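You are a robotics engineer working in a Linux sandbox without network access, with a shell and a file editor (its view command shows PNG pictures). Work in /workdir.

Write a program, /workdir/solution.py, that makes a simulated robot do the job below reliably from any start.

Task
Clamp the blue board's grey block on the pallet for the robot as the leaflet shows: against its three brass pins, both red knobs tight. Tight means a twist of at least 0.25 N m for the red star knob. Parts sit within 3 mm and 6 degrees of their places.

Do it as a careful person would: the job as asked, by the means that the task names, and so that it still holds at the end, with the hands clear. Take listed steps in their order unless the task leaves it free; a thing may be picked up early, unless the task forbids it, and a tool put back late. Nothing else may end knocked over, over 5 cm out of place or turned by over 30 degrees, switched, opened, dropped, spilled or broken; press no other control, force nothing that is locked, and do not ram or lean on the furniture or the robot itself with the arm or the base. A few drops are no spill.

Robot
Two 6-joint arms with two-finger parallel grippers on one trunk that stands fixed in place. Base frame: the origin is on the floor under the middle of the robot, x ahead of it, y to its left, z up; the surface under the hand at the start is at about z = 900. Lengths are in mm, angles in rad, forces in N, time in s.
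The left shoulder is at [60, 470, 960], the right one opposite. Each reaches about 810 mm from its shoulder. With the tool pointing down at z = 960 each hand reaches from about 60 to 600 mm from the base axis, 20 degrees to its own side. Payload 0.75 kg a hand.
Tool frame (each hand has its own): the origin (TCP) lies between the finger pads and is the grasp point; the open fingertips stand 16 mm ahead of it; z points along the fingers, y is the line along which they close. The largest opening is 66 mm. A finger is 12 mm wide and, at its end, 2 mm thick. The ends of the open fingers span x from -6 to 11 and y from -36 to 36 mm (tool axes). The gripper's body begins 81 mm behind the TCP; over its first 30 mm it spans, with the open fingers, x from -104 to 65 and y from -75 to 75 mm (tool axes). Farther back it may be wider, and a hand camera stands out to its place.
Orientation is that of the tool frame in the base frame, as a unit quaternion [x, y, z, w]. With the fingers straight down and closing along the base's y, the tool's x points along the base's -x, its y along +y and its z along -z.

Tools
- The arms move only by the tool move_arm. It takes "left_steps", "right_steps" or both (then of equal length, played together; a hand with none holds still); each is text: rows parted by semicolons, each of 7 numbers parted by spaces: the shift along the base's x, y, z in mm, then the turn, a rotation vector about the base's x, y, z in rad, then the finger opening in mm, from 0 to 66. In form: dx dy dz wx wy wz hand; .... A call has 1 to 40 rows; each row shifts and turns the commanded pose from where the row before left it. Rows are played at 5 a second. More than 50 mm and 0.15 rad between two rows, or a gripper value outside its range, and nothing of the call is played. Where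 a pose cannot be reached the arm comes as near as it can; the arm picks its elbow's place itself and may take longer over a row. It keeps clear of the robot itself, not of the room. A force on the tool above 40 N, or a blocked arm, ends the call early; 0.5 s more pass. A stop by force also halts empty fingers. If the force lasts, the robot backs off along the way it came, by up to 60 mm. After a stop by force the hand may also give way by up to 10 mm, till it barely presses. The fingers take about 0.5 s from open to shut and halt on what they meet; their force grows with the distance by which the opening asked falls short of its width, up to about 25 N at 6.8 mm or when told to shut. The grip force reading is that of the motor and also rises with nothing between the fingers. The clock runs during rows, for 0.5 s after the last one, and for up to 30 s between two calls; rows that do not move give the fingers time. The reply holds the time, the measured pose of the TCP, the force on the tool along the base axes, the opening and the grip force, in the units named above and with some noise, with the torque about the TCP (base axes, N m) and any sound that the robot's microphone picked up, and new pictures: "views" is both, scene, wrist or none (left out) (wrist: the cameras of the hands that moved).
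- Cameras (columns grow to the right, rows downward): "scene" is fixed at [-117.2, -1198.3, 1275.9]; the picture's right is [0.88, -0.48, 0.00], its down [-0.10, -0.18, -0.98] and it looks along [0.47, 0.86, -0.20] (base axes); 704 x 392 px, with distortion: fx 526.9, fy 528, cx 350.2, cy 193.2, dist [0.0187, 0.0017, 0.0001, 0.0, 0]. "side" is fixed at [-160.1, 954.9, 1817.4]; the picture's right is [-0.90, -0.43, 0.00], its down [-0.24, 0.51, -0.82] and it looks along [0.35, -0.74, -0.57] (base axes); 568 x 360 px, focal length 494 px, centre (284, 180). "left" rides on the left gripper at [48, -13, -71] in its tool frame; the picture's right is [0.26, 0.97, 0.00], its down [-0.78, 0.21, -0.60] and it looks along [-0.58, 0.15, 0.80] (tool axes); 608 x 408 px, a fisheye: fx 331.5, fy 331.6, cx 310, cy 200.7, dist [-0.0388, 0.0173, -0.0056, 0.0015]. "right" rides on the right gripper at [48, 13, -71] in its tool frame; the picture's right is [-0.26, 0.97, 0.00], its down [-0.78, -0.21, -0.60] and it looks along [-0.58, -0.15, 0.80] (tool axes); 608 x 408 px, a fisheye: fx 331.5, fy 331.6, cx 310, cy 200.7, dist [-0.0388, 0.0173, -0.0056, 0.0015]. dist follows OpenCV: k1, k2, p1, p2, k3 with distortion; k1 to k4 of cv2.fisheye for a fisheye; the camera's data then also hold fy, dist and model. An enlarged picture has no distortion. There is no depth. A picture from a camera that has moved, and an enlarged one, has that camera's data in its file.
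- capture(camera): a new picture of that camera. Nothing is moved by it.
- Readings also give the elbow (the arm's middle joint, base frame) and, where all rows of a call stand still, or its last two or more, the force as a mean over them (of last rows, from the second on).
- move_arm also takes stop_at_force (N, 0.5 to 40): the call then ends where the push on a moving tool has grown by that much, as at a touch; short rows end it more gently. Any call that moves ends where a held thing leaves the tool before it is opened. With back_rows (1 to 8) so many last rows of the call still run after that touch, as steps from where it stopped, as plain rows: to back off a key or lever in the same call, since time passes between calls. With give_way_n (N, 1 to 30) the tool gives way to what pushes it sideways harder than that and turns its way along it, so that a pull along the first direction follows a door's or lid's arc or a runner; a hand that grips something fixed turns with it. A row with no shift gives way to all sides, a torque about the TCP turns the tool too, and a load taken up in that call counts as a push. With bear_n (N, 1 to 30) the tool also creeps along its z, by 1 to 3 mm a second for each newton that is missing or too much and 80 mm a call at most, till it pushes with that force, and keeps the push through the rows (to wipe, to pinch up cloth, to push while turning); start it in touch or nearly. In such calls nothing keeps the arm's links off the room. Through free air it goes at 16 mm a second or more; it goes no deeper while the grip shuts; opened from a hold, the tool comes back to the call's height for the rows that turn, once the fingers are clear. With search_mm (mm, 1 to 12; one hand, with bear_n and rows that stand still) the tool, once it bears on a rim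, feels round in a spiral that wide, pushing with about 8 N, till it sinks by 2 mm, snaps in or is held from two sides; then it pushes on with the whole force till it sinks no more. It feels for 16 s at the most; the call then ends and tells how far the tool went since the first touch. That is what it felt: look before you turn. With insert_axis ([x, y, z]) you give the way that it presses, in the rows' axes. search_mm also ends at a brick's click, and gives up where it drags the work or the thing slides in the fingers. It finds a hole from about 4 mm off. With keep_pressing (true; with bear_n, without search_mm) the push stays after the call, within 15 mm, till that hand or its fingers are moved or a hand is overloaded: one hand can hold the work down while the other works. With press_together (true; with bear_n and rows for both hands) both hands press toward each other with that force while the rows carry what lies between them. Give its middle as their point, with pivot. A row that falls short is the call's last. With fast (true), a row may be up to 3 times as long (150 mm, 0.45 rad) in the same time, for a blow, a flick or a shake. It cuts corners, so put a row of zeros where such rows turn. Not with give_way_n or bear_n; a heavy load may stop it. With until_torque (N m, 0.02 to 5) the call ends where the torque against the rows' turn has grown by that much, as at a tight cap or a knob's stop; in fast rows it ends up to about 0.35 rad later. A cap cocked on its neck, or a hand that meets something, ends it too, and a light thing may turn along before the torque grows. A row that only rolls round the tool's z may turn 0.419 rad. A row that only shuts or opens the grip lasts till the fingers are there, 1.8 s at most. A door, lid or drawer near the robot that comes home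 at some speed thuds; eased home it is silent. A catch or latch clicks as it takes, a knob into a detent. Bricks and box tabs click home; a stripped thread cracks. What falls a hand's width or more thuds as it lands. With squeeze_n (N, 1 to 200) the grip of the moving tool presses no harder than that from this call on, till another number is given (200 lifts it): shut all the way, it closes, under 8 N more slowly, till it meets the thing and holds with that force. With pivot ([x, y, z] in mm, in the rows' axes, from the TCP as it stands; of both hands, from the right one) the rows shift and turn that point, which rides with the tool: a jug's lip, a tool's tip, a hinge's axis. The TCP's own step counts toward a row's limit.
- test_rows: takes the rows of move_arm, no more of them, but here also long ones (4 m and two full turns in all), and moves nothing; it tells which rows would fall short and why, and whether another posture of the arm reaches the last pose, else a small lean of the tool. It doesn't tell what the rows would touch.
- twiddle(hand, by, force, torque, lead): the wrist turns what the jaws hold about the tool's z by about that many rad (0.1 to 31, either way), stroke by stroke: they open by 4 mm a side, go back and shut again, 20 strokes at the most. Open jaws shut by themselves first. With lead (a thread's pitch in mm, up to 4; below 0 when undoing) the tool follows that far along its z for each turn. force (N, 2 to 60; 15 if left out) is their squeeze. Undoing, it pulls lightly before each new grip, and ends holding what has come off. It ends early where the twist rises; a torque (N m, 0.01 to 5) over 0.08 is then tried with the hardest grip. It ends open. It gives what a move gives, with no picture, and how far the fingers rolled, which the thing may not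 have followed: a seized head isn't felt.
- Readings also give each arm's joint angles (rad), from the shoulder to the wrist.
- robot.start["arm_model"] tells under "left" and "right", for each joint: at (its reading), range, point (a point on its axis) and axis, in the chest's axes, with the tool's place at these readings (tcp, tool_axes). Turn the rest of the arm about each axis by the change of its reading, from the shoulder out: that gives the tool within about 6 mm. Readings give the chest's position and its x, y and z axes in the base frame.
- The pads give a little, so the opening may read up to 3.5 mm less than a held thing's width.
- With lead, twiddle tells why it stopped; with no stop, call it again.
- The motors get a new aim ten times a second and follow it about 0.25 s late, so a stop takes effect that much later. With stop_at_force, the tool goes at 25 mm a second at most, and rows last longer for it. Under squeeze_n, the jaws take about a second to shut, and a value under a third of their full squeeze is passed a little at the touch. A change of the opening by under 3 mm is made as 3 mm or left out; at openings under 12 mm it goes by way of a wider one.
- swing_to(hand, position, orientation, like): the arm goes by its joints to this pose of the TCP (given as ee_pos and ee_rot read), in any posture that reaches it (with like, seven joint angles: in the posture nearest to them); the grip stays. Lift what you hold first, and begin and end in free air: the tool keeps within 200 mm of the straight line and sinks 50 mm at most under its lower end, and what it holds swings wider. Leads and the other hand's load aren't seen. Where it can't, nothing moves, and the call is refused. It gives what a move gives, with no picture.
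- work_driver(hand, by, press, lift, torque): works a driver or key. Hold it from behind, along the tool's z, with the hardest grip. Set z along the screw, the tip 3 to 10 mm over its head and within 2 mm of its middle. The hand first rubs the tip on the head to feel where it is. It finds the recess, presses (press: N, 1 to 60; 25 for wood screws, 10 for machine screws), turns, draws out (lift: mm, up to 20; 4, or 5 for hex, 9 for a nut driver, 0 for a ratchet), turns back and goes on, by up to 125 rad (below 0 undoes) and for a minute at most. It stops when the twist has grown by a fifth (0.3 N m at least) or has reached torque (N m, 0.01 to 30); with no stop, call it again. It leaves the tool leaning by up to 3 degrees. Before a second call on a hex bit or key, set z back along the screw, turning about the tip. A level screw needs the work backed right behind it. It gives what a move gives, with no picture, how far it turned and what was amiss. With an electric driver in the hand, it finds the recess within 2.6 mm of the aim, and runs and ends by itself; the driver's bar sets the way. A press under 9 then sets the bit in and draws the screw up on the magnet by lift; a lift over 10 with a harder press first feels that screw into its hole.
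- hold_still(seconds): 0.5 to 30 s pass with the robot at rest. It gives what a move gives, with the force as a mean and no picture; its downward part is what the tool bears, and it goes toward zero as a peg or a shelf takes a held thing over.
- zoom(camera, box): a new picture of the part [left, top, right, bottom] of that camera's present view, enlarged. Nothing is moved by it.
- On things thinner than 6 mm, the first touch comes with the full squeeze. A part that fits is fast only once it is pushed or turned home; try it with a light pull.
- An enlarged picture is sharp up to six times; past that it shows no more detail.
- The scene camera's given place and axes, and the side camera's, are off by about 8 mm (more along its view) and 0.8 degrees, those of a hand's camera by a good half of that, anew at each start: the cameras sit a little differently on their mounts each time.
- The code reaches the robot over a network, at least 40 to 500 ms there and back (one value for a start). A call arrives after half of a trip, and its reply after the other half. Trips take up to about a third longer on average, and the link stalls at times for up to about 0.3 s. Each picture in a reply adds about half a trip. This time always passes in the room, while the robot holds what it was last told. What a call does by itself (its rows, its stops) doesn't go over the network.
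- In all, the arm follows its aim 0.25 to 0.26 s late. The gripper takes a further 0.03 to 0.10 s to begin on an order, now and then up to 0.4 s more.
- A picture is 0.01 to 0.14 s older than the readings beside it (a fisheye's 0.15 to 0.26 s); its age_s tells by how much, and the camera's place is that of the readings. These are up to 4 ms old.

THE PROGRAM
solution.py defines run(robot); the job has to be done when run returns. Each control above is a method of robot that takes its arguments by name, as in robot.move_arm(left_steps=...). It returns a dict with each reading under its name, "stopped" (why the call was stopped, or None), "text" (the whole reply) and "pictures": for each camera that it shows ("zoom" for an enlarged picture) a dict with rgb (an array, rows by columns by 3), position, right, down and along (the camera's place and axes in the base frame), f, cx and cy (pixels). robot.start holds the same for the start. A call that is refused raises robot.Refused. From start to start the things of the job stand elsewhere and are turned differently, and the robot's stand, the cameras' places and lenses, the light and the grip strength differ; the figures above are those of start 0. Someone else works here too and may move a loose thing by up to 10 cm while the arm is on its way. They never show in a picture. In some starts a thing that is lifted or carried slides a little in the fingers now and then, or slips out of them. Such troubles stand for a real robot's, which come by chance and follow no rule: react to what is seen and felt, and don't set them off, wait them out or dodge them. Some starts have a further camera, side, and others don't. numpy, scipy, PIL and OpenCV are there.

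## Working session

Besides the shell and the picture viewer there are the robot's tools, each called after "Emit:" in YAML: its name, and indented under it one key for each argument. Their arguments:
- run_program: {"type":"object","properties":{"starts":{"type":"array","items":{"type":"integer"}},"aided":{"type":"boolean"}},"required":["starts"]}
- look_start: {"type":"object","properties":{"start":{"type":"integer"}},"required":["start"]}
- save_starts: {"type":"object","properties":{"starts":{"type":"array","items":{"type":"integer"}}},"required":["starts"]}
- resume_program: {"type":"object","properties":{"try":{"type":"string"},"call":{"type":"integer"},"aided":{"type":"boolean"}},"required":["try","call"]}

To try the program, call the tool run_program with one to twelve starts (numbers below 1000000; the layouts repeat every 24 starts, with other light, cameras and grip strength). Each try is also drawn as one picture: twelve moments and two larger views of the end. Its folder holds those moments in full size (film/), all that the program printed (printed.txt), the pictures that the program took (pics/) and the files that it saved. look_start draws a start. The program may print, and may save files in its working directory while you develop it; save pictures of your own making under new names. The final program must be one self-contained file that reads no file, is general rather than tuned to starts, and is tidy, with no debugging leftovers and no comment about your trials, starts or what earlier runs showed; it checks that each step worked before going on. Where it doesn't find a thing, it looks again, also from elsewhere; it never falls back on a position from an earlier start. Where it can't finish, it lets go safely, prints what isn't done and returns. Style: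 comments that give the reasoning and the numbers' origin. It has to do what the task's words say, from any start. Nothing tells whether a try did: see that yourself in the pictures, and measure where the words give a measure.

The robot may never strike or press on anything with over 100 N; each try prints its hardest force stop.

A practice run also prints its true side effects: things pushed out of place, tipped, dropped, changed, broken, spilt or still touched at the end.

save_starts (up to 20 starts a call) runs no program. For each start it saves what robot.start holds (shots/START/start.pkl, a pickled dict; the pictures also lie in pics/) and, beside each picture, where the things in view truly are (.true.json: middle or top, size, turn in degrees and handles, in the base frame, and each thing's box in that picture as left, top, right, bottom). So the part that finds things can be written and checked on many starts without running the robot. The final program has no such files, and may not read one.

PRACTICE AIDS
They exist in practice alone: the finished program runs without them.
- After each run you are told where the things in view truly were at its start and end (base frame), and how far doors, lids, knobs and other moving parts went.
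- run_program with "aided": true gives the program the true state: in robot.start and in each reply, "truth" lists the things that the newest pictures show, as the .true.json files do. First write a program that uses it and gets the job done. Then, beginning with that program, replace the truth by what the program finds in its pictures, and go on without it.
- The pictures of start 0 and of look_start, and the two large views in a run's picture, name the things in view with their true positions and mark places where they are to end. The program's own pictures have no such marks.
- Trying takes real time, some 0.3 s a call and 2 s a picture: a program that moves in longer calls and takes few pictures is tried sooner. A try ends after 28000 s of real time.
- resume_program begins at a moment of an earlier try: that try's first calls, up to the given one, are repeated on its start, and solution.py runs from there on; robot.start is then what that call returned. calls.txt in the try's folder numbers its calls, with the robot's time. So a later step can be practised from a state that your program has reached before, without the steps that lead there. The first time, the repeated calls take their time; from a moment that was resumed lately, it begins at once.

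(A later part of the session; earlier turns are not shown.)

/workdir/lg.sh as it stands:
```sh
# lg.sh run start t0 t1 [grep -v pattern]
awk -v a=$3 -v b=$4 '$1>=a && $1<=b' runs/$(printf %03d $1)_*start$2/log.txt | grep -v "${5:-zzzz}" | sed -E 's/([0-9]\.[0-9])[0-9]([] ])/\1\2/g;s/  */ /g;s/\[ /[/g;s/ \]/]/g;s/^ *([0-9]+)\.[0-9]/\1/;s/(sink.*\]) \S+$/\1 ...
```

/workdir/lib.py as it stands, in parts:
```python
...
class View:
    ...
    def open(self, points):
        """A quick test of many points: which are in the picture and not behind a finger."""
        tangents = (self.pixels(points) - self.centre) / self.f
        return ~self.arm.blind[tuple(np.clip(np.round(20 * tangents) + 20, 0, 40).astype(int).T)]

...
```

```bash
cd /workdir; cat > a51.py <<'E'
# block: last sinks, eased, refit after put
import sys,glob,re
for run in sys.argv[1:]:
  for d in sorted(glob.glob(f'runs/{int(run):03d}_*')):
    L=[l for l in open(d+'/log.txt').read().split('\n') if 'ODD' not in l and 'snug' not in l];on=False
    for i,x in enumerate(L):
        if 'MOVE' in x: on='MOVE block' in x and x.endswith('0.  0. 32.]');mv=x.split()[3:5]
        if on and 'eased' in x:
            g=lambda y:'%5.1f %5.1f %4.1f'%tuple(map(float,re.findall(r'\[([^\]]*)\]',y)[-1 if 'refit' in y else 0].split()[:3]))
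            r=next((y for y in L[i:] if 'refit' in y and 'block' in y),None)
            print(d[5:],mv[0][0],mv[1][:2],'|',g(L[i-2]) if 'sink' in L[i-2] else '','|',g(L[i-1]),'| eased',g(x),'| refit',r and g(r))
E
python3 a51.py 26 27; ./lg.sh 27 81 415 565 reg | cut -c1-130
```

```text
026_start47 l 67 |  -1.5  -1.3 -0.1 |  -1.7  -1.1 -0.1 | eased  -1.6   0.1 -0.1 | refit  -1.3  -0.5 -0.0
026_start48 l 45 |  -0.1  -1.4 -0.7 |  -0.1  -1.2 -0.6 | eased   0.1  -1.0 -0.6 | refit   0.2  -0.3 -0.6
026_start49 l 14 |  -0.9  -1.2  1.3 |  -0.9  -1.1  0.4 | eased  -1.0  -1.3  0.0 | refit   0.0  -0.5 -0.8
026_start50 l 14 |  -0.4  -0.1  2.8 |  -0.2  -0.1 -0.4 | eased  -0.2  -0.3 -0.4 | refit   0.2   0.1 -0.2
026_start51 l 7. |  -0.3  -0.7  1.4 |  -0.1  -0.7 -0.8 | eased  -0.3  -0.5 -0.8 | refit   0.4  -0.2 -0.3
026_start53 l 7. |  -1.3  -0.2  0.3 |  -0.8  -1.0 -0.3 | eased  -0.7  -1.1 -0.4 | refit   0.1  -0.4 -0.2
026_start54 l 0. |  -0.1  -1.4 -0.6 |  -0.6   0.2 -0.5 | eased  -0.5   0.2 -0.5 | refit   0.1   0.8 -0.7
026_start56 l 30 |  -0.6  -1.1  3.6 |  -0.8  -1.1  0.3 | eased  -0.9  -0.6  0.2 | refit   0.0  -0.3 -0.4
026_start57 l 22 |  -1.1  -1.0  3.3 |  -0.6  -1.1  0.1 | eased  -0.6  -0.2 -1.7 | refit  -0.1  -0.5 -1.0
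026_start58 l 37 |  -1.6  -0.1 -0.9 |  -0.8  -0.2 -0.7 | eased  -0.6   0.8 -0.8 | refit  -0.5   0.7 -0.5
027_start59 l 22 |  -0.8  -0.5  0.9 |  -0.7  -1.0  0.1 | eased  -1.1  -0.8  0.0 | refit  -0.1   0.3 -0.3
027_start60 l 44 |  -0.3   0.2  0.8 |  -0.5   0.4 -0.7 | eased  -0.5   1.2 -0.8 | refit  -0.5   1.4 -0.5
027_start63 l 45 |  -1.0  -1.5  2.6 |  -0.9  -1.0 -0.2 | eased  -0.6   0.3 -1.1 | refit  -0.2   0.4 -0.3
027_start75 l 7. |  -0.6  -1.7  2.1 |  -1.1   0.4 -0.7 | eased  -0.8   0.4 -0.8 | refit   0.1   0.4 -0.4
027_start76 l 37 |   0.3   0.4  2.9 |   0.4   0.3 -0.5 | eased   0.2   0.8 -0.5 | refit  -0.6   0.8 -0.6
027_start79 l 37 |  -0.2   0.1  4.7 |   0.2  -1.0  4.1 | eased  -0.4   0.6  4.2 | refit  -1.0   0.0 -0.6
027_start79 l 37 |  -0.1  -0.8  3.3 |  -0.9  -0.3 -0.6 | eased  -0.6   0.5 -0.8 | refit  -1.0   0.0 -0.6
027_start81 l 22 |  -1.6  -1.1  2.1 |  -0.7  -1.1 -0.5 | eased  -0.9   0.2 -0.4 | refit  -1.8  -1.1 -0.6
027_start81 l 74 |  -0.8  -2.0  1.2 |  -0.9  -1.9  1.0 | eased  -1.3  -0.8  1.3 | refit  -0.2  -5.7  0.8
027_start81 l 75 |  -1.4  -1.3  0.6 |  -1.1  -0.8  0.9 | eased  -1.4   0.5  0.8 | refit  -1.1  -0.8  0.5
027_start82 l 67 |  -1.1  -1.5  0.4 |  -0.8  -1.5  0.4 | eased  -1.4   0.3  0.5 | refit  -0.7   0.1  0.0
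423 s 18.3 [-0.6 -0.5 15.0 0.3 -0.6 -0.5] -3.6 [1.8 -1.2 -3.1]
424 s 9.7 [0.2 -0.2 8.1 -0.0 -0.2 0.0] -3.3 [2.8 -0.7 -2.7]
425 s 5.2 [-0.6 0.2 0.9 0.1 0.0 -0.0] -3.3 [3.7 -1.7 -2.4]
425 load 51 block 79 0.6 [0.0 -0.1 0.0 -0.1 0.2 0.1]
427 s 0.0 [1.0 2.3 3.9 -0.1 0.0 -0.3] -3.4 [3.7 -1.9 -2.5]
427 s 0.0 [-0.2 1.3 3.0 0.1 0.6 0.0] -3.5 [-0.5 0.3 -3.7]
428 s 1.9 [1.3 0.6 1.0 0.1 0.0 0.2] -4.3 [1.7 -1. -3.9]
429 s 0.7 [1.1 0.6 -0.3 0.0 0.0 0.0] -5.0 [5.4 -3.2 -3.6]
430 s -0.2 [0.5 0.8 -2.7 0.2 0.1 0.2] -4.5 [4.3 -1.6 -3.5]
431 s 13.8 [-1.3 0.0 10.3 0.2 -0.0 0.1] -5.0 [5.5 -1.6 -3.9]
432 s 6.7 [-0.4 -0.6 4.1 -0.0 -0.5 0.3] -5.1 [5.3 -2.2 -4.1]
433 s 2.7 [-0.8 -0.6 1.6 -0.2 -0.4 0.4] -4.4 [4.3 -1.6 -3.6]
434 s 1.0 [-0.1 -0.8 1.4 -0.3 -0.6 0.5] -4.6 [3.6 -2.6 -3.8]
435 s 0.0 [-2.8 -2.8 7.7 -0.1 -0.4 0.7] -3.9 [-3.2 0.8 -4.5]
435 s 0.0 [-1.2 -0.8 7.9 -0.0 -0.4 0.9] -4.5 [-1.1 0.2 -4.7]
436 s 3.0 [-1.4 -1.1 6.3 -0.1 -0.6 0.8] -4.3 [2.8 -1.8 -3.8]
437 s 3.0 [-1.2 -0.9 4.7 -0.3 -0.8 0.9] -3.3 [4.5 -2.8 -2.4]
438 s 3.0 [-1.6 -1.1 2.0 -0.1 -0.7 1.1] -3.2 [1.2 -2.2 -2.9]
439 s 3.0 [-0.7 -1.0 -0.5 -0.2 -0.6 1.5] -1.1 [5.6 -3.2 -0.1]
441 eased [-0.8 0.2 -0.4 1.0 -1.9 1.1] 4.0 [3.5 -5. 5.]
445 refit [52] block 70 0.6 [-1.7 -1.1 -0.6 0.1 -0.5 -0.1]
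445 plan block [-1. -1. 31.] 2 129.7l>[0. 0. 32.]
445 MOVE block left 74.8 46.0 [-1. -1. 31.] [0. 0. 32.]
452 refit [53] block 19 0.4 [0.1 -1.3 1.2 -0.6 0.3 0.7]
455 s 22.0 [-0.2 3.1 23.0 0.2 -0.7 -0.3] 1.9 [0.6 0.1 2.]
456 s 14.9 [1.1 1.9 6.6 0.3 -0.0 -0.0] 2.0 [-1.4 0.4 1.8]
457 s 4.3 [0.5 0.3 3.2 0.0 0.0 0.4] 0.2 [2.8 -1.2 0.7]
458 s 2.0 [0.3 -0.0 2.4 -0.0 0.0 0.3] 0.1 [2.1 -1. 0.5]
459 s 1.5 [-0.1 -0.3 1.2 -0.1 -0.1 0.4] 1.8 [1.2 -0.8 2.]
460 shut 33.7 3.0 33.20
465 lifted 33.7 [-1.1 -0.0 12.2] -6.12
465 load 54 block 20 0.3 [-0.1 0.1 0.1 0.0 0.4 0.0]
471 s 22.0 [-1.2 -0.4 20.2 -0.2 -1.0 -0.5] -2.6 [0.5 -0.1 -2.5]
471 s 13.1 [-1.1 0.4 7.4 0.0 -0.2 0.3] -2.8 [2.9 -0.9 -2.2]
472 s 4.8 [-0.6 0.3 3.3 -0.1 -0.5 0.3] -2.7 [0.7 -0.2 -2.6]
472 load 57 block 22 0.3 [0.0 0.0 0.0 -0.0 0.1 -0.0]
474 s 0.0 [1.1 2.6 3.0 -0.1 0.7 0.2] -4.4 [0.1 1.2 -4.5]
475 s 0.0 [1.0 0.8 2.5 0.0 0.2 0.1] -3.7 [-2.4 1.3 -4.3]
476 s 1.6 [0.6 0.6 2.0 0.2 0.1 0.0] -3.9 [0. -0.8 -3.9]
477 s 16.9 [0.2 0.4 5.9 0.1 -0.2 -0.3] -2.4 [1. -0.6 -2.3]
478 s 3.8 [0.0 0.5 1.7 -0.0 0.1 -0.0] -3.6 [2.7 -1.3 -3.2]
479 s 0.0 [-2.5 -2.7 8.5 0.0 0.2 0.2] -3.3 [1.5 -0.6 -3.1]
480 s 0.0 [-1.9 -2.5 6.9 0.1 -0.0 0.3] -3.3 [2.6 -1. -3.]
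481 s 3.0 [-1.8 -1.2 4.9 0.2 -0.2 0.2] -3.1 [2.3 -1.9 -2.7]
481 s 3.0 [-1.3 -1.2 1.4 -0.1 -0.2 0.6] -2.7 [3.3 -1.8 -2.3]
482 s 3.0 [-1.0 -1.1 1.5 -0.3 -0.1 0.8] -2.2 [3.5 -1.9 -1.7]
483 s 3.0 [-0.5 -2.2 1.2 -0.8 -0.1 1.2] 3.0 [1.5 -2.1 3.3]
484 s 1.2 [-0.6 -2.3 1.3 -0.6 -0.2 1.3] 2.8 [2. -2.2 3.2]
484 snug 1.38
485 s 1.3 [-0.8 -2.1 1.2 -0.2 -0.3 1.2] 1.4 [4.2 -3.2 2.1]
485 snug 1.20
486 s 1.2 [-0.8 -2. 1.2 0.0 -0.5 1.1] 2.7 [1.2 -3.6 3.1]
486 snug 1.23
487 s 1.2 [-0.8 -1.8 1.0 0.0 -0.7 1.0] 0.8 [4.7 -5. 1.7]
487 snug 1.01
488 eased [-1.3 -0.8 1.3 0.9 -2. 0.3] 7.6 [4.3 -4. 8.4]
494 refit [58] block 29 0.4 [-0.1 -5.7 0.8 -0.3 0.0 -0.5]
494 plan block [0. -5. 33.] 2 139.4l>[0. 0. 32.]
494 MOVE block left 75.3 46.0 [0. -5. 33.] [0. 0. 32.]
498 refit [59] block 15 0.3 [-0.4 -0.3 0.1 -0.1 -0.1 0.6]
511 refit [60, 61] block 209 0.6 [0.1 -0.9 -1.0 0.4 -0.1 -0.1]
516 refit [62] block 15 0.3 [-0.6 -1.2 0.4 -0.3 0.1 -0.2]
519 s 22.0 [0.1 0.7 33.6 0.5 0.1 0.0] 1.3 [1.3 -1. 1.7]
520 s 21.8 [0.3 0.1 9.6 0.0 -0.1 0.0] 1.7 [1.2 -0.6 1.9]
521 s 6.2 [1.0 0.6 6.0 0.1 -0.1 0.3] 0.4 [1.3 -2. 0.7]
522 s 3.9 [-0.1 1.2 -0.6 0.2 -0.0 0.5] 0.4 [2.4 -1. 0.8]
523 s -0.4 [-0.3 0.9 -0.8 0.1 0.0 0.4] 0.0 [-0.9 0.7 -0.1]
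524 s -0.5 [1.1 0.4 0.4 -0.3 -0.2 0.8] 0.5 [3.2 -0.6 0.9]
524 s 0.3 [0.8 0.1 0.2 -0.2 -0.2 0.8] -0.5 [1.2 -1.6 -0.3]
526 shut 33.7 2.4 33.30
530 lifted 33.7 [0.1 -1.0 17.0] -7.83
530 load 63 block 19 0.3 [-0.3 0.1 -0.1 0.1 0.9 -0.5]
537 s 20.4 [-0.6 1.1 14.4 0.1 -0.6 -0.0] -5.2 [5.1 -1.6 -4.1]
538 s 9.3 [-0.7 1.2 9.7 -0.3 -0.6 0.4] -3.4 [1.3 -0.8 -3.1]
539 s 6.3 [-0.2 1.1 4.1 -0.1 0.1 0.3] -1.7 [-4.4 2.2 -2.7]
539 load 66 block 23 0.3 [0.3 0.0 -0.7 0.0 -0.8 -0.1]
541 s 0.0 [-1.9 0.8 6.2 -0.2 0.5 -0.2] -4.6 [-1.5 1.5 -5.]
542 s 4.0 [-0.5 0.8 6.3 -0.2 -0.1 -0.0] -2.6 [-4.2 2. -3.6]
543 s 4.1 [1.2 -0.1 5.1 -0.0 -1.0 0.3] -4.2 [2.6 -0.7 -3.7]
543 s 3.3 [1.4 0.0 2.8 -0.0 -0.7 0.5] -3.0 [2.8 -1.1 -2.5]
544 s 1.8 [0.7 0.3 -3.4 0.0 -0.1 0.8] -4.1 [1.8 -0.5 -3.8]
545 s -2.2 [-0.4 -0. -1.6 -0.0 0.2 0.7] -3.4 [-7.1 3.5 -4.9]
546 s 14.5 [1.0 -0.2 8.7 0.2 -0.2 0.2] -3.1 [-0.2 -0.6 -3.1]
547 s 5.6 [-0.2 -0.6 4.4 -0.1 -0.6 0.1] -3.4 [2. -1.4 -3.1]
548 s 2.9 [-1.3 0.1 -0.2 0.0 -0.1 0.2] -3.7 [4.1 -1.4 -3.1]
549 s -0.1 [-1.3 0.1 -0.3 0.0 -0.1 0.2] -3.1 [0.6 -0.2 -3.1]
550 s -0.2 [-0.4 -0.0 -0.1 -0.0 -0.2 0.4] -3.2 [-1.2 1.5 -3.5]
550 s 0.0 [-3.2 -3.1 8.1 -0.2 -0.3 0.4] -3.9 [0. -0.6 -3.9]
551 s 0.0 [-0.6 -1.7 7.6 -0.0 -0.4 1.0] -3.5 [2.9 -1.3 -3.1]
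552 s 3.0 [-0.8 -0.8 5.8 0.0 -0.5 1.0] -4.3 [2.7 -1.7 -3.9]
553 s 3.0 [-1.2 -0.6 4.4 0.0 -0.6 0.9] -2.6 [2.6 -2. -2.2]
554 s 3.0 [-0.8 -0.5 0.8 -0.2 -0.5 1.4] -1.2 [3.9 -1.7 -0.7]
555 s 3.0 [-0.7 -0.9 0.7 -0.5 -0.1 1.9] 1.8 [4.1 -0.8 2.4]
556 s 3.0 [-1.3 -1.2 0.6 -0.2 -0.1 1.1] 1.7 [-6.6 2.3 0.8]
557 s 0.6 [-1.1 -0.8 0.9 0.3 -0.8 0.7] -1.1 [-8. 1.6 -2.2]
557 snug 0.93
558 eased [-1.3 0.5 0.7 1.3 -1.3 0.5] 7.0 [2.3 -2.6 7.5]
564 refit [67] block 22 0.4 [-1.1 -0.7 0.5 -0.4 -0.1 0.0]
564 plan pillar [2. -280. 28.] 60 13.0r>[-115. 85. -13.] 4.1r>[0. -102. 32.]
564 plan pillar [-133. -146. -13.] 9 7.9l>[0. 102. 32.] 5.3r>[0. -102. 32.]
564 MOVE pillar left 51.9 34.0 [-133. -146. -13.] [0. 102. 32.]
```

Emit:
run_program:
  starts: [61,62,64,65,66,67,68,105]

```text
start 61: the program ran to its end; ended at 1241 s after 689 calls; force stops 0; side effects: none; picture: runs/028_start61/film.png
truly, at the start (base frame, mm): brass stop pin middle [311.0, 53.0, 919.0], turned 7.0 degrees; brass stop pin middle [319.0, -71.0, 925.0], turned -86.0 degrees; brass stop pin middle [323.0, -121.0, 925.0], turned -86.0 degrees; small grey block middle [379.0, -67.0, 952.0], turned -86.0 degrees; heel pillar middle [448.0, 49.0, 943.0], turned -37.0 degrees; black clamp strap middle [328.0, -231.0, 933.0], turned -86.0 degrees; heel pillar middle [514.0, -88.0, 925.0], turned -117.0 degrees; black clamp strap middle [388.0, -227.0, 933.0], turned -86.0 degrees; red star knob middle [449.0, -168.0, 935.0], turned -86.0 degrees; red star knob middle [454.0, -248.0, 935.0], turned -86.0 degrees; clamp kit board middle [384.0, -142.0, 913.0], turned -86.0 degrees; steel pallet middle [460.0, 220.0, 955.0], turned -90.0 degrees; red T-handle vice wrench middle [600.0, -101.0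, 912.0], turned -85.0 degrees; swarf tin middle [590.0, -220.0, 925.0], turned -90.0 degrees
truly, at the end (base frame, mm): brass stop pin middle [485.0, 242.0, 929.0], turned 59.0 degrees; brass stop pin middle [485.0, 198.0, 929.0], turned -148.0 degrees; brass stop pin middle [460.0, 265.0, 929.0], turned -131.0 degrees; small grey block middle [460.0, 221.0, 956.0], turned -89.0 degrees; heel pillar middle [460.0, 322.0, 956.0], turned -35.0 degrees; black clamp strap middle [460.0, 289.0, 994.0], turned 90.0 degrees; heel pillar middle [460.0, 118.0, 956.0], turned -136.0 degrees; black clamp strap middle [460.0, 152.0, 994.0], turned -90.0 degrees; red star knob middle [460.0, 286.0, 1015.0], turned -6.0 degrees; red star knob middle [460.0, 154.0, 1015.0], turned 8.0 degrees; steel pallet middle [460.0, 220.0, 955.0], turned -90.0 degrees; paint brush middle [580.0, -410.0, 908.0], turned -82.0 degrees; blue shop rag middle [622.0, 518.0, 901.0], its own corners [[506.0, 627.0, 901.0], [512.0, 409.0, 901.0], [732.0, 414.0, 901.0], [726.0, 632.0, 901.0]], 100% lying open; clamp kit board middle [384.0, -142.0, 913.0], turned -86.0 degrees
truly, parts that move: front vice jaw slides from -12 (shut) to 22 (open) mm: 0 at the start, 0 to 0 on the way, 0 at the end
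Setback: a knob is not where it was.
The block is clamped.

start 62: the program ran to its end; ended at 1199 s after 644 calls; force stops 0; side effects: none; picture: runs/028_start62/film.png
truly, at the start (base frame, mm): brass stop pin middle [380.0, 65.0, 925.0], turned -90.0 degrees; brass stop pin middle [380.0, 15.0, 925.0], turned -90.0 degrees; brass stop pin middle [380.0, -35.0, 925.0], turned -90.0 degrees; small grey block middle [440.0, 15.0, 952.0], turned -90.0 degrees; heel pillar middle [498.0, 106.0, 943.0], turned -88.0 degrees; black clamp strap middle [378.0, -145.0, 933.0], turned -90.0 degrees; heel pillar middle [488.0, -227.0, 943.0], turned 136.0 degrees; black clamp strap middle [438.0, -145.0, 933.0], turned -90.0 degrees; red star knob middle [503.0, -90.0, 935.0], turned -90.0 degrees; red star knob middle [503.0, -170.0, 935.0], turned -90.0 degrees; clamp kit board middle [440.0, -60.0, 913.0], turned -90.0 degrees; steel pallet middle [510.0, 270.0, 955.0], turned -90.0 degrees; red T-handle vice wrench middle [649.0, -51.0, 912.0], turned -85.0 degrees; swarf tin middle [640.0, -170.0, 925.0], turned -90.0 degrees; swarf curl middle [647.0, -170.0, 909.0], turned -87.0 degrees; swarf curl middle [660.0, -173.0, 909.0], turned -81.0 degrees
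truly, at the end (base frame, mm): brass stop pin middle [535.0, 292.0, 929.0], turned -2.0 degrees; brass stop pin middle [535.0, 248.0, 929.0], turned -1.0 degrees; brass stop pin middle [510.0, 315.0, 929.0], turned -146.0 degrees; small grey block middle [509.0, 271.0, 956.0], turned -90.0 degrees; heel pillar middle [510.0, 372.0, 956.0], turned 20.0 degrees; black clamp strap middle [510.0, 203.0, 994.0], turned -89.0 degrees; heel pillar middle [510.0, 168.0, 956.0], turned 27.0 degrees; black clamp strap middle [510.0, 338.0, 994.0], turned 90.0 degrees; red star knob middle [510.0, 336.0, 1015.0], turned 51.0 degrees; red star knob middle [510.0, 204.0, 1015.0], turned -18.0 degrees; steel pallet middle [510.0, 270.0, 955.0], turned -90.0 degrees; paint brush middle [630.0, -360.0, 908.0], turned -82.0 degrees
truly, parts that move: front vice jaw slides from -12 (shut) to 22 (open) mm: 0 at the start, 0 to 0 on the way, 0 at the end
The block is clamped.

start 64: the program ran to its end; ended at 1320 s after 722 calls; force stops 0; side effects: none; picture: runs/028_start64/film.png
truly, at the start (base frame, mm): brass stop pin middle [287.0, -47.0, 919.0], turned 63.0 degrees; brass stop pin middle [330.0, -135.0, 925.0], turned -90.0 degrees; brass stop pin middle [272.0, -226.0, 919.0], turned 107.0 degrees; small grey block middle [390.0, -135.0, 952.0], turned -90.0 degrees; heel pillar middle [450.0, -90.0, 952.0], turned -90.0 degrees; black clamp strap middle [328.0, -295.0, 933.0], turned -90.0 degrees; heel pillar middle [450.0, -150.0, 952.0], turned -90.0 degrees; black clamp strap middle [388.0, -295.0, 933.0], turned -90.0 degrees; red star knob middle [453.0, -240.0, 935.0], turned -90.0 degrees; red star knob middle [453.0, -320.0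, 935.0], turned -90.0 degrees; clamp kit board middle [390.0, -210.0, 913.0], turned -90.0 degrees; blue shop rag middle [622.0, 418.0, 901.0], its own corners [[506.0, 527.0, 901.0], [512.0, 309.0, 901.0], [732.0, 314.0, 901.0], [726.0, 532.0, 901.0]], 100% lying open; red T-handle vice wrench middle [599.0, -201.0, 912.0], turned -85.0 degrees; swarf tin middle [590.0, -320.0, 925.0], turned -90.0 degrees; steel pallet middle [460.0, 120.0, 955.0], turned -90.0 degrees; job card middle [570.0, 750.0, 840.0], turned -94.0 degrees
truly, at the end (base frame, mm): brass stop pin middle [485.0, 142.0, 929.0], turned 54.0 degrees; brass stop pin middle [459.0, 165.0, 929.0], turned -121.0 degrees; brass stop pin middle [485.0, 99.0, 929.0], turned 98.0 degrees; small grey block middle [459.0, 121.0, 956.0], turned 89.0 degrees; heel pillar middle [460.0, 223.0, 956.0], turned -167.0 degrees; black clamp strap middle [459.0, 189.0, 994.0], turned 90.0 degrees; heel pillar middle [459.0, 19.0, 956.0], turned -113.0 degrees; black clamp strap middle [458.0, 53.0, 994.0], turned -88.0 degrees; red star knob middle [460.0, 187.0, 1015.0], turned 69.0 degrees; red star knob middle [459.0, 55.0, 1015.0], turned -116.0 degrees; clamp kit board middle [390.0, -210.0, 913.0], turned -90.0 degrees; paint brush middle [580.0, -510.0, 908.0], turned -82.0 degrees; swarf tin middle [590.0, -320.0, 925.0], turned -90.0 degrees; blue shop rag middle [622.0, 418.0, 901.0], its own corners [[506.0, 527.0, 901.0], [512.0, 309.0, 901.0], [732.0, 314.0, 901.0], [726.0, 532.0, 901.0]], 100% lying open
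truly, parts that move: front vice jaw slides from -12 (shut) to 22 (open) mm: 0 at the start, 0 to 0 on the way, 0 at the end; red plate lock lever turns from 0 (shut) to 60 (open) degrees: 0 at the start, 0 to 0 on the way, 0 at the end
The block is clamped.

start 65: the program ran to its end; ended at 1225 s after 693 calls; force stops 0; side effects: none; picture: runs/028_start65/film.png
truly, at the start (base frame, mm): brass stop pin middle [369.0, 79.0, 908.0], turned 2.0 degrees; brass stop pin middle [330.0, -35.0, 925.0], turned -90.0 degrees; brass stop pin middle [330.0, -85.0, 925.0], turned -90.0 degrees; small grey block middle [390.0, -35.0, 952.0], turned -90.0 degrees; heel pillar middle [299.0, 56.0, 943.0], turned 108.0 degrees; black clamp strap middle [328.0, -195.0, 933.0], turned -90.0 degrees; heel pillar middle [276.0, -197.0, 943.0], turned -91.0 degrees; black clamp strap middle [388.0, -195.0, 933.0], turned -90.0 degrees; red star knob middle [453.0, -140.0, 935.0], turned -90.0 degrees; red star knob middle [453.0, -220.0, 935.0], turned -90.0 degrees; clamp kit board middle [390.0, -110.0, 913.0], turned -90.0 degrees; steel pallet middle [460.0, 220.0, 955.0], turned -90.0 degrees; red T-handle vice wrench middle [599.0, -101.0, 912.0], turned -85.0 degrees; swarf tin middle [590.0, -220.0, 925.0], turned -90.0 degrees; pallet leaflet middle [684.0, 184.0, 1033.0], turned -94.0 degrees
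truly, at the end (base frame, mm): brass stop pin middle [460.0, 265.0, 929.0], turned -145.0 degrees; brass stop pin middle [485.0, 242.0, 929.0], turned 25.0 degrees; brass stop pin middle [485.0, 198.0, 929.0], turned -140.0 degrees; small grey block middle [460.0, 220.0, 956.0], turned -88.0 degrees; heel pillar middle [460.0, 322.0, 956.0], turned -175.0 degrees; black clamp strap middle [460.0, 153.0, 994.0], turned -90.0 degrees; heel pillar middle [460.0, 118.0, 956.0], turned 20.0 degrees; black clamp strap middle [459.0, 288.0, 994.0], turned 90.0 degrees; red star knob middle [460.0, 286.0, 1015.0], turned 37.0 degrees; red star knob middle [460.0, 154.0, 1015.0], turned -140.0 degrees; paint brush middle [580.0, -410.0, 908.0], turned -82.0 degrees; steel pallet middle [460.0, 220.0, 955.0], turned -90.0 degrees; blue shop rag middle [622.0, 518.0, 901.0], its own corners [[506.0, 627.0, 901.0], [512.0, 409.0, 901.0], [732.0, 414.0, 901.0], [726.0, 632.0, 901.0]], 100% lying open
truly, parts that move: front vice jaw slides from -12 (shut) to 22 (open) mm: 0 at the start, 0 to 0 on the way, 0 at the end; red plate lock lever turns from 0 (shut) to 60 (open) degrees: 0 at the start, 0 to 0 on the way, 0 at the end
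The block is clamped.

start 66: the program ran to its end; ended at 1197 s after 660 calls; force stops 0; side effects: none; picture: runs/028_start66/film.png
truly, at the start (base frame, mm): brass stop pin middle [352.0, -150.0, 919.0], turned 139.0 degrees; brass stop pin middle [368.0, -261.0, 925.0], turned -88.0 degrees; brass stop pin middle [370.0, -311.0, 925.0], turned -88.0 degrees; small grey block middle [428.0, -259.0, 952.0], turned -88.0 degrees; heel pillar middle [486.0, -211.0, 952.0], turned -88.0 degrees; black clamp strap middle [373.0, -421.0, 933.0], turned -88.0 degrees; heel pillar middle [547.0, -158.0, 943.0], turned -85.0 degrees; black clamp strap middle [433.0, -419.0, 933.0], turned -88.0 degrees; red star knob middle [496.0, -361.0, 935.0], turned -88.0 degrees; red star knob middle [499.0, -441.0, 935.0], turned -88.0 degrees; clamp kit board middle [431.0, -334.0, 913.0], turned -88.0 degrees; red T-handle vice wrench middle [649.0, -301.0, 912.0], turned -85.0 degrees; blue shop rag middle [672.0, 318.0, 901.0], its own corners [[556.0, 427.0, 901.0], [562.0, 209.0, 901.0], [782.0, 214.0, 901.0], [776.0, 432.0, 901.0]], 100% lying open; job card middle [620.0, 650.0, 840.0], turned -94.0 degrees; swarf tin middle [640.0, -420.0, 925.0], turned -90.0 degrees; steel pallet middle [510.0, 20.0, 955.0], turned -90.0 degrees
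truly, at the end (base frame, mm): brass stop pin middle [510.0, 65.0, 929.0], turned 104.0 degrees; brass stop pin middle [536.0, -2.0, 929.0], turned -36.0 degrees; brass stop pin middle [535.0, 42.0, 929.0], turned -82.0 degrees; small grey block middle [510.0, 21.0, 956.0], turned -90.0 degrees; heel pillar middle [510.0, 122.0, 956.0], turned 131.0 degrees; black clamp strap middle [509.0, -48.0, 994.0], turned -90.0 degrees; heel pillar middle [510.0, -82.0, 956.0], turned -88.0 degrees; black clamp strap middle [509.0, 88.0, 994.0], turned 90.0 degrees; red star knob middle [510.0, 86.0, 1023.0], turned -44.0 degrees; red star knob middle [499.0, -441.0, 935.0], turned -88.0 degrees; clamp kit board middle [431.0, -334.0, 913.0], turned -88.0 degrees; swarf tin middle [640.0, -420.0, 925.0], turned -90.0 degrees; red T-handle vice wrench middle [649.0, -301.0, 912.0], turned -85.0 degrees
truly, parts that move: front vice jaw slides from -12 (shut) to 22 (open) mm: 0 at the start, 0 to 0 on the way, 0 at the end; red plate lock lever turns from 0 (shut) to 60 (open) degrees: 0 at the start, 0 to 0 on the way, 0 at the end
Setback: the left hand met something on its way down.
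Setback: the left hand met something on its way down.
Setback: the left hand met something on its way down.
Setback: the left hand met something on its way down.
Setback: the left hand met something on its way down.
Setback: the left hand met something on its way down.
Not done: 2 x knob.

start 67: the program ran to its end; ended at 1709 s after 806 calls; force stops 0; side effects: none; picture: runs/028_start67/film.png
truly, at the start (base frame, mm): brass stop pin middle [313.0, -212.0, 925.0], turned -85.0 degrees; brass stop pin middle [317.0, -262.0, 925.0], turned -85.0 degrees; brass stop pin middle [322.0, -311.0, 925.0], turned -85.0 degrees; small grey block middle [377.0, -256.0, 952.0], turned -85.0 degrees; heel pillar middle [450.0, -150.0, 943.0], turned 88.0 degrees; black clamp strap middle [330.0, -421.0, 933.0], turned -85.0 degrees; heel pillar middle [438.0, -266.0, 952.0], turned -85.0 degrees; black clamp strap middle [389.0, -416.0, 933.0], turned -85.0 degrees; red star knob middle [449.0, -355.0, 935.0], turned -85.0 degrees; red star knob middle [456.0, -435.0, 935.0], turned -85.0 degrees; clamp kit board middle [384.0, -331.0, 913.0], turned -85.0 degrees; swarf tin middle [590.0, -420.0, 925.0], turned -90.0 degrees; red T-handle vice wrench middle [599.0, -301.0, 912.0], turned -85.0 degrees; swarf curl middle [597.0, -420.0, 909.0], turned -87.0 degrees; paint brush middle [580.0, -610.0, 908.0], turned -82.0 degrees; blue shop rag middle [622.0, 318.0, 901.0], its own corners [[506.0, 427.0, 901.0], [512.0, 209.0, 901.0], [732.0, 214.0, 901.0], [726.0, 432.0, 901.0]], 100% lying open
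truly, at the end (base frame, mm): brass stop pin middle [485.0, 43.0, 929.0], turned 12.0 degrees; brass stop pin middle [485.0, -1.0, 929.0], turned 34.0 degrees; brass stop pin middle [459.0, 65.0, 929.0], turned -37.0 degrees; small grey block middle [460.0, 22.0, 956.0], turned -90.0 degrees; heel pillar middle [460.0, -81.0, 956.0], turned 85.0 degrees; black clamp strap middle [460.0, -48.0, 994.0], turned -89.0 degrees; heel pillar middle [459.0, 123.0, 956.0], turned 64.0 degrees; black clamp strap middle [459.0, 89.0, 994.0], turned 90.0 degrees; red star knob middle [460.0, -45.0, 1015.0], turned 114.0 degrees; red star knob middle [459.0, 87.0, 1015.0], turned 7.0 degrees; clamp kit board middle [384.0, -331.0, 913.0], turned -85.0 degrees; swarf tin middle [590.0, -420.0, 925.0], turned -90.0 degrees; red T-handle vice wrench middle [599.0, -301.0, 912.0], turned -85.0 degrees; paint brush middle [580.0, -610.0, 908.0], turned -82.0 degrees; blue shop rag middle [622.0, 318.0, 901.0], its own corners [[506.0, 427.0, 901.0], [512.0, 209.0, 901.0], [732.0, 214.0, 901.0], [726.0, 432.0, 901.0]], 100% lying open
truly, parts that move: front vice jaw slides from -12 (shut) to 22 (open) mm: 0 at the start, 0 to 0 on the way, 0 at the end
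The block is clamped.

start 68: the program ran to its end; ended at 1608 s after 876 calls; force stops 0; side effects: none; picture: runs/028_start68/film.png
truly, at the start (base frame, mm): brass stop pin middle [366.0, -91.0, 919.0], turned 34.0 degrees; brass stop pin middle [339.0, -188.0, 925.0], turned -90.0 degrees; brass stop pin middle [339.0, -238.0, 925.0], turned -90.0 degrees; small grey block middle [399.0, -187.0, 952.0], turned -90.0 degrees; heel pillar middle [282.0, -227.0, 943.0], turned -133.0 degrees; black clamp strap middle [337.0, -348.0, 933.0], turned -90.0 degrees; heel pillar middle [278.0, -148.0, 943.0], turned -85.0 degrees; black clamp strap middle [397.0, -347.0, 933.0], turned -90.0 degrees; red star knob middle [462.0, -292.0, 935.0], turned -90.0 degrees; red star knob middle [462.0, -372.0, 935.0], turned -90.0 degrees; clamp kit board middle [399.0, -262.0, 913.0], turned -90.0 degrees; swarf tin middle [590.0, -370.0, 925.0], turned -90.0 degrees; paint brush middle [580.0, -560.0, 908.0], turned -82.0 degrees; swarf curl middle [597.0, -370.0, 909.0], turned -87.0 degrees; blue shop rag middle [622.0, 368.0, 901.0], its own corners [[506.0, 477.0, 901.0], [512.0, 259.0, 901.0], [732.0, 264.0, 901.0], [726.0, 481.0, 901.0]], 100% lying open; swarf curl middle [610.0, -373.0, 909.0], turned -81.0 degrees
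truly, at the end (base frame, mm): brass stop pin middle [485.0, 92.0, 929.0], turned 87.0 degrees; brass stop pin middle [459.0, 115.0, 929.0], turned -96.0 degrees; brass stop pin middle [485.0, 48.0, 929.0], turned -126.0 degrees; small grey block middle [460.0, 71.0, 956.0], turned 90.0 degrees; heel pillar middle [460.0, -32.0, 956.0], turned -165.0 degrees; black clamp strap middle [459.0, 2.0, 994.0], turned -91.0 degrees; heel pillar middle [459.0, 172.0, 956.0], turned -150.0 degrees; black clamp strap middle [459.0, 139.0, 994.0], turned 90.0 degrees; red star knob middle [460.0, 4.0, 1015.0], turned -114.0 degrees; red star knob middle [459.0, 136.0, 1015.0], turned 23.0 degrees; clamp kit board middle [399.0, -262.0, 913.0], turned -90.0 degrees; paint brush middle [580.0, -560.0, 908.0], turned -82.0 degrees; swarf tin middle [590.0, -370.0, 925.0], turned -90.0 degrees; swarf curl middle [610.0, -373.0, 909.0], turned -81.0 degrees; blue shop rag middle [622.0, 368.0, 901.0], its own corners [[506.0, 477.0, 901.0], [512.0, 259.0, 901.0], [732.0, 264.0, 901.0], [726.0, 481.0, 901.0]], 100% lying open; red T-handle vice wrench middle [599.0, -251.0, 912.0], turned -85.0 degrees
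The block is clamped.

start 105: the program ran to its end; ended at 1592 s after 1047 calls; force stops 0; side effects: none; picture: runs/028_start105/film.png
truly, at the start (base frame, mm): brass stop pin middle [386.0, -56.0, 919.0], turned 115.0 degrees; brass stop pin middle [442.0, -245.0, 925.0], turned -91.0 degrees; brass stop pin middle [382.0, -301.0, 919.0], turned 51.0 degrees; small grey block middle [502.0, -246.0, 952.0], turned -91.0 degrees; heel pillar middle [428.0, -126.0, 911.0], turned 179.0 degrees; black clamp strap middle [438.0, -405.0, 933.0], turned -91.0 degrees; heel pillar middle [562.0, -261.0, 952.0], turned -91.0 degrees; black clamp strap middle [498.0, -406.0, 933.0], turned -91.0 degrees; red star knob middle [563.0, -351.0, 935.0], turned -91.0 degrees; red star knob middle [562.0, -431.0, 935.0], turned -91.0 degrees; clamp kit board middle [501.0, -321.0, 913.0], turned -91.0 degrees; red T-handle vice wrench middle [699.0, -301.0, 912.0], turned -85.0 degrees; swarf tin middle [690.0, -420.0, 925.0], turned -90.0 degrees; blue shop rag middle [722.0, 318.0, 901.0], its own corners [[606.0, 426.0, 901.0], [612.0, 209.0, 901.0], [832.0, 214.0, 901.0], [826.0, 431.0, 901.0]], 100% lying open; job card middle [670.0, 650.0, 840.0], turned -94.0 degrees; paint brush middle [680.0, -610.0, 908.0], turned -82.0 degrees
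truly, at the end (base frame, mm): brass stop pin middle [584.0, 43.0, 929.0], turned 83.0 degrees; brass stop pin middle [558.0, 65.0, 929.0], turned -33.0 degrees; brass stop pin middle [584.0, -1.0, 929.0], turned 28.0 degrees; small grey block middle [558.0, 21.0, 956.0], turned -89.0 degrees; heel pillar middle [558.0, 123.0, 956.0], turned 95.0 degrees; black clamp strap middle [559.0, -47.0, 994.0], turned -90.0 degrees; heel pillar middle [559.0, -81.0, 956.0], turned -18.0 degrees; black clamp strap middle [558.0, 89.0, 994.0], turned 91.0 degrees; red star knob middle [558.0, 87.0, 1015.0], turned 39.0 degrees; red star knob middle [559.0, -45.0, 1015.0], turned -71.0 degrees; clamp kit board middle [501.0, -321.0, 913.0], turned -91.0 degrees
truly, parts that move: front vice jaw slides from -12 (shut) to 22 (open) mm: 0 at the start, 0 to 0 on the way, 0 at the end; red plate lock lever turns from 0 (shut) to 60 (open) degrees: 0 at the start, 0 to 0 on the way, 0 at the end
Setback: a block is not where it was.
The block is clamped.
```

```bash
cd /workdir; cp -r src src_v28; grep -E "MEM" runs/028_start{61,67,105}/log.txt | cut -c10-; grep -E "SCREW|SETBACK|MOVE knob" runs/028_start66/log.txt; t=$(grep -m1 SCREW runs/028_start66/log.txt | awk '{print int($1)}'); ./lg.sh 28 66 $((t-16)) $((t+75)) | cut -c1-130
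```

```text
start61/log.txt:   0.0 MEM {'VmHWM': 368, 'VmRSS': 112}
start61/log.txt:  14.1 MEM {'VmHWM': 390, 'VmRSS': 123}
start61/log.txt:  29.5 MEM {'VmHWM': 407, 'VmRSS': 140}
start61/log.txt:  48.7 MEM {'VmHWM': 418, 'VmRSS': 157}
start61/log.txt:  65.2 MEM {'VmHWM': 433, 'VmRSS': 170}
start61/log.txt: 450.6 MEM {'VmHWM': 487, 'VmRSS': 237}
start67/log.txt:   0.0 MEM {'VmHWM': 368, 'VmRSS': 111}
start67/log.txt:   8.0 MEM {'VmHWM': 382, 'VmRSS': 123}
start67/log.txt:  22.2 MEM {'VmHWM': 408, 'VmRSS': 136}
start67/log.txt:  96.4 MEM {'VmHWM': 423, 'VmRSS': 162}
start105/log.txt:   0.0 MEM {'VmHWM': 368, 'VmRSS': 111}
start105/log.txt:   7.9 MEM {'VmHWM': 381, 'VmRSS': 123}
start105/log.txt:  31.6 MEM {'VmHWM': 392, 'VmRSS': 131}
start105/log.txt:  43.0 MEM {'VmHWM': 406, 'VmRSS': 140}
start105/log.txt:  68.3 MEM {'VmHWM': 424, 'VmRSS': 165}
start105/log.txt: 239.2 MEM {'VmHWM': 495, 'VmRSS': 246}
 810.7 MOVE knob right 0.26 51.00 [ -15. -381.   18.] [-134.  -96.   -2.]
 855.4 MOVE knob left 29.99 51.00 [-135.  -98.   -2.] [ 0. 66. 98.]
 937.1 SCREW left 52.50 385.00 255.00
 961.5 SETBACK the left hand met something on its way down
 964.7 SCREW left 52.50 385.00 255.00
 985.4 SETBACK the left hand met something on its way down
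 988.6 SCREW left 52.50 385.00 255.00
1009.2 SETBACK the left hand met something on its way down
1096.9 SCREW left 52.50 385.00 255.00
1139.5 SETBACK the left hand met something on its way down
1142.7 SCREW left 52.50 385.00 255.00
1163.5 SETBACK the left hand met something on its way down
1168.2 SCREW left 52.50 385.00 255.00
1188.8 SETBACK the left hand met something on its way down
925 pull 0.0 -2.6 [1.6 0.9 -2.3]
927 pull 0.1 -5.3 [-0.2 2.5 -6.2]
928 pull 0.8 -16.7 [-2.5 4.6 -19.1]
937 refit [87] knob 77 0.6 [0.1 -0.0 -0.4 0.1 0.0 -1.0]
937 SCREW left 52.5 385.0 255.00
942 refit [88] knob 59 0.6 [-0.3 0.1 -0.4 -0.0 0.1 0.1]
944 s 0.0 [-2.9 4.4 38.7 -2.5 -1.6 -0.1] -0.2 [-2.8 5.1 -2.8]
945 s 0.0 [-3.5 4.1 36.8 -3.0 -1.8 0.4] -0.4 [1.4 -3.4 1.1]
946 s 0.0 [-3.5 4.2 36.3 -2.8 -1.7 0.5] 0.3 [1.4 -2.6 1.6]
947 s 0.0 [-3.6 4.3 36.1 -2.7 -1.7 0.4] 0.2 [1.7 -1.7 1.3]
949 s 0.0 [-3.7 4.5 36.0 -2.6 -1.6 0.3] 1.4 [-3. 6.3 -1.6]
950 s 0.0 [-4.2 5.4 40. -2.6 -1.6 0.7] 0.6 [-4.6 6.4 -2.8]
951 s 0.0 [-3.2 4.2 29.1 -2.2 -1.4 0.3] -1.9 [5.5 -8.7 2.4]
952 s 0.0 [-3.0 4.0 29.0 -2.4 -1.6 0.3] 0.1 [0.1 -0.5 0.3]
953 s 0.0 [-3.4 4.6 32.5 -2.4 -1.6 0.2] -0.6 [-3.5 4.4 -3.]
954 s 0.0 [-2.8 3.6 34.8 -2.8 -1.9 0.2] -2.0 [1.5 -3.8 -0.3]
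956 s 0.0 [-2.8 3.6 34.8 -2.8 -1.9 0.3] -0.5 [1.7 -3.9 1.3]
957 s 0.0 [-2.9 3.6 34.4 -2.7 -1.8 0.1] 0.5 [3.1 -2.8 2.3]
958 s 0.0 [-3.3 4.2 32.6 -2.4 -1.6 0.0] -1.3 [3. -4.8 1.1]
959 s 0.0 [-3.5 4.5 32.8 -2.6 -1.5 0.2] -1.0 [1.2 -2.2 0.]
960 s 0.0 [-3.5 4.6 32.9 -2.6 -1.5 0.2] -0.7 [1.8 -2.2 0.5]
961 s 0.0 [-3.6 4.5 36.4 -2.8 -1.7 0.2] 0.0 [-2.2 4.4 -2.1]
961 SETBACK the left hand met something on its way down
964 SCREW left 52.5 385.0 255.00
966 refit [89] knob 55 0.6 [-0.1 0.3 -0.0 0. 0.0 -0.1]
968 s 0.0 [-4.3 6.5 43.2 -3.4 -2.2 0.1] -0.9 [0.5 -0.1 -0.8]
969 s 0.0 [-4.2 6.5 43.5 -3.5 -2.3 0.0] -0.0 [-1.4 0.9 -0.7]
971 s 0.0 [-4.3 6.0 46.3 -3.8 -2.5 -0.] 0.4 [-3.4 4.6 -2.2]
972 s 0.0 [-4.1 6.0 47.3 -3.8 -2.5 -0.0] 0.3 [-2.9 4.9 -2.3]
973 s 0.0 [-4.6 6.6 49.5 -4.1 -2.6 0.2] 0.2 [-2.8 4.9 -2.4]
974 s 0.0 [-4.6 6.6 49.5 -4.2 -2.7 0.2] 1.5 [-1.8 3.1 -0.1]
975 s 0.0 [-4.9 7.1 50.5 -4.0 -2.6 0.3] 1.0 [-3.4 6.8 -2.5]
976 s 0.0 [-5.0 7.3 51.2 -4.2 -2.6 0.4] 0.8 [-3.4 5.8 -2.3]
977 s 0.0 [-5.0 7.3 51.3 -4.2 -2.6 0.4] 0.8 [-2.6 4. -1.4]
978 s 0.0 [-5.0 7.3 51.4 -4.2 -2.6 0.4] 0.8 [-2.1 4.2 -1.3]
979 s 0.0 [-5.0 7.5 52.3 -4.2 -2.7 0.6] 0.4 [-2.2 3.8 -1.6]
981 s 0.0 [-5.0 7.6 52.3 -4.2 -2.6 0.4] 0.2 [-0.3 1.3 -0.3]
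982 s 0.0 [-5.1 7.7 52.3 -4.0 -2.6 0.4] 1.2 [-2.4 4.5 -1.1]
983 s 0.0 [-5.6 8.2 54.2 -3.9 -2.5 0.4] 0.7 [-3.7 4.7 -2.1]
984 s 0.0 [-5.7 8.6 55.4 -4.2 -2.6 0.7] 1.4 [-5.5 6.5 -2.6]
985 s 0.0 [-4.6 7.3 49.6 -3.9 -2.6 0.4] -2.2 [5.8 -8.5 2.5]
985 SETBACK the left hand met something on its way down
988 SCREW left 52.5 385.0 255.00
990 refit [90] knob 55 0.6 [-0.2 -0.2 0.1 -0.0 0.0 0.0]
992 s 0.0 [-3.9 5.3 43.5 -3.5 -2.0 -0.1] -1.0 [0. -1.6 -0.4]
993 s 0.0 [-3.7 5.3 38.2 -3.3 -2.1 0.0] -1.6 [4.9 -6.9 2.1]
994 s 0.0 [-3.8 5.4 38.2 -3.3 -2.1 0.0] -0.5 [0.9 -0.9 0.]
996 s 0.0 [-3.8 5.4 38.5 -3.1 -2.1 0.0] -2.2 [1.8 -3.3 -0.6]
997 s 0.0 [-4.0 5.2 38.6 -3.2 -2.1 -0.0] -2.3 [5.3 -7.8 1.8]
998 s 0.0 [-4.0 5.2 39.6 -3.2 -2.1 -0.3] -0.6 [-2.5 2.9 -2.3]
999 s 0.0 [-4.2 5.8 41.6 -3.2 -2.2 0.0] -0.7 [-1. 1.1 -1.4]
1000 s 0.0 [-4.3 5.7 43.0 -3.5 -2.3 0.1] -0.9 [-0.4 1.1 -1.5]
1001 s 0.0 [-4.3 5.6 43.3 -3.5 -2.3 0.1] -0.8 [-0.9 0.5 -1.3]
1002 s 0.0 [-4.2 5.5 44.9 -3.7 -2.5 0.0] -1.2 [1.6 -1.9 -0.1]
1003 s 0.0 [-4.3 5.6 44.7 -3.6 -2.4 0.1] -2.7 [4.9 -7.5 1.3]
1004 s 0.0 [-5.5 7.0 50.5 -3.8 -2.4 0.5] 0.5 [-2.8 3.5 -1.5]
1005 s 0.0 [-5.6 7.1 50.9 -3.9 -2.5 0.4] -0.2 [-1.2 3.5 -1.9]
1007 s 0.0 [-5.6 7.3 52.0 -3.9 -2.5 0.3] 0.4 [-2.9 4.3 -2.]
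1008 s 0.0 [-5.4 7.3 51.4 -4.2 -2.7 0.7] -1.2 [3.5 -6. 2.]
1009 s 0.0 [-5.3 7.5 51.5 -3.9 -2.5 0.5] -1.5 [-1.6 1.7 -2.6]
1009 SETBACK the left hand met something on its way down
```

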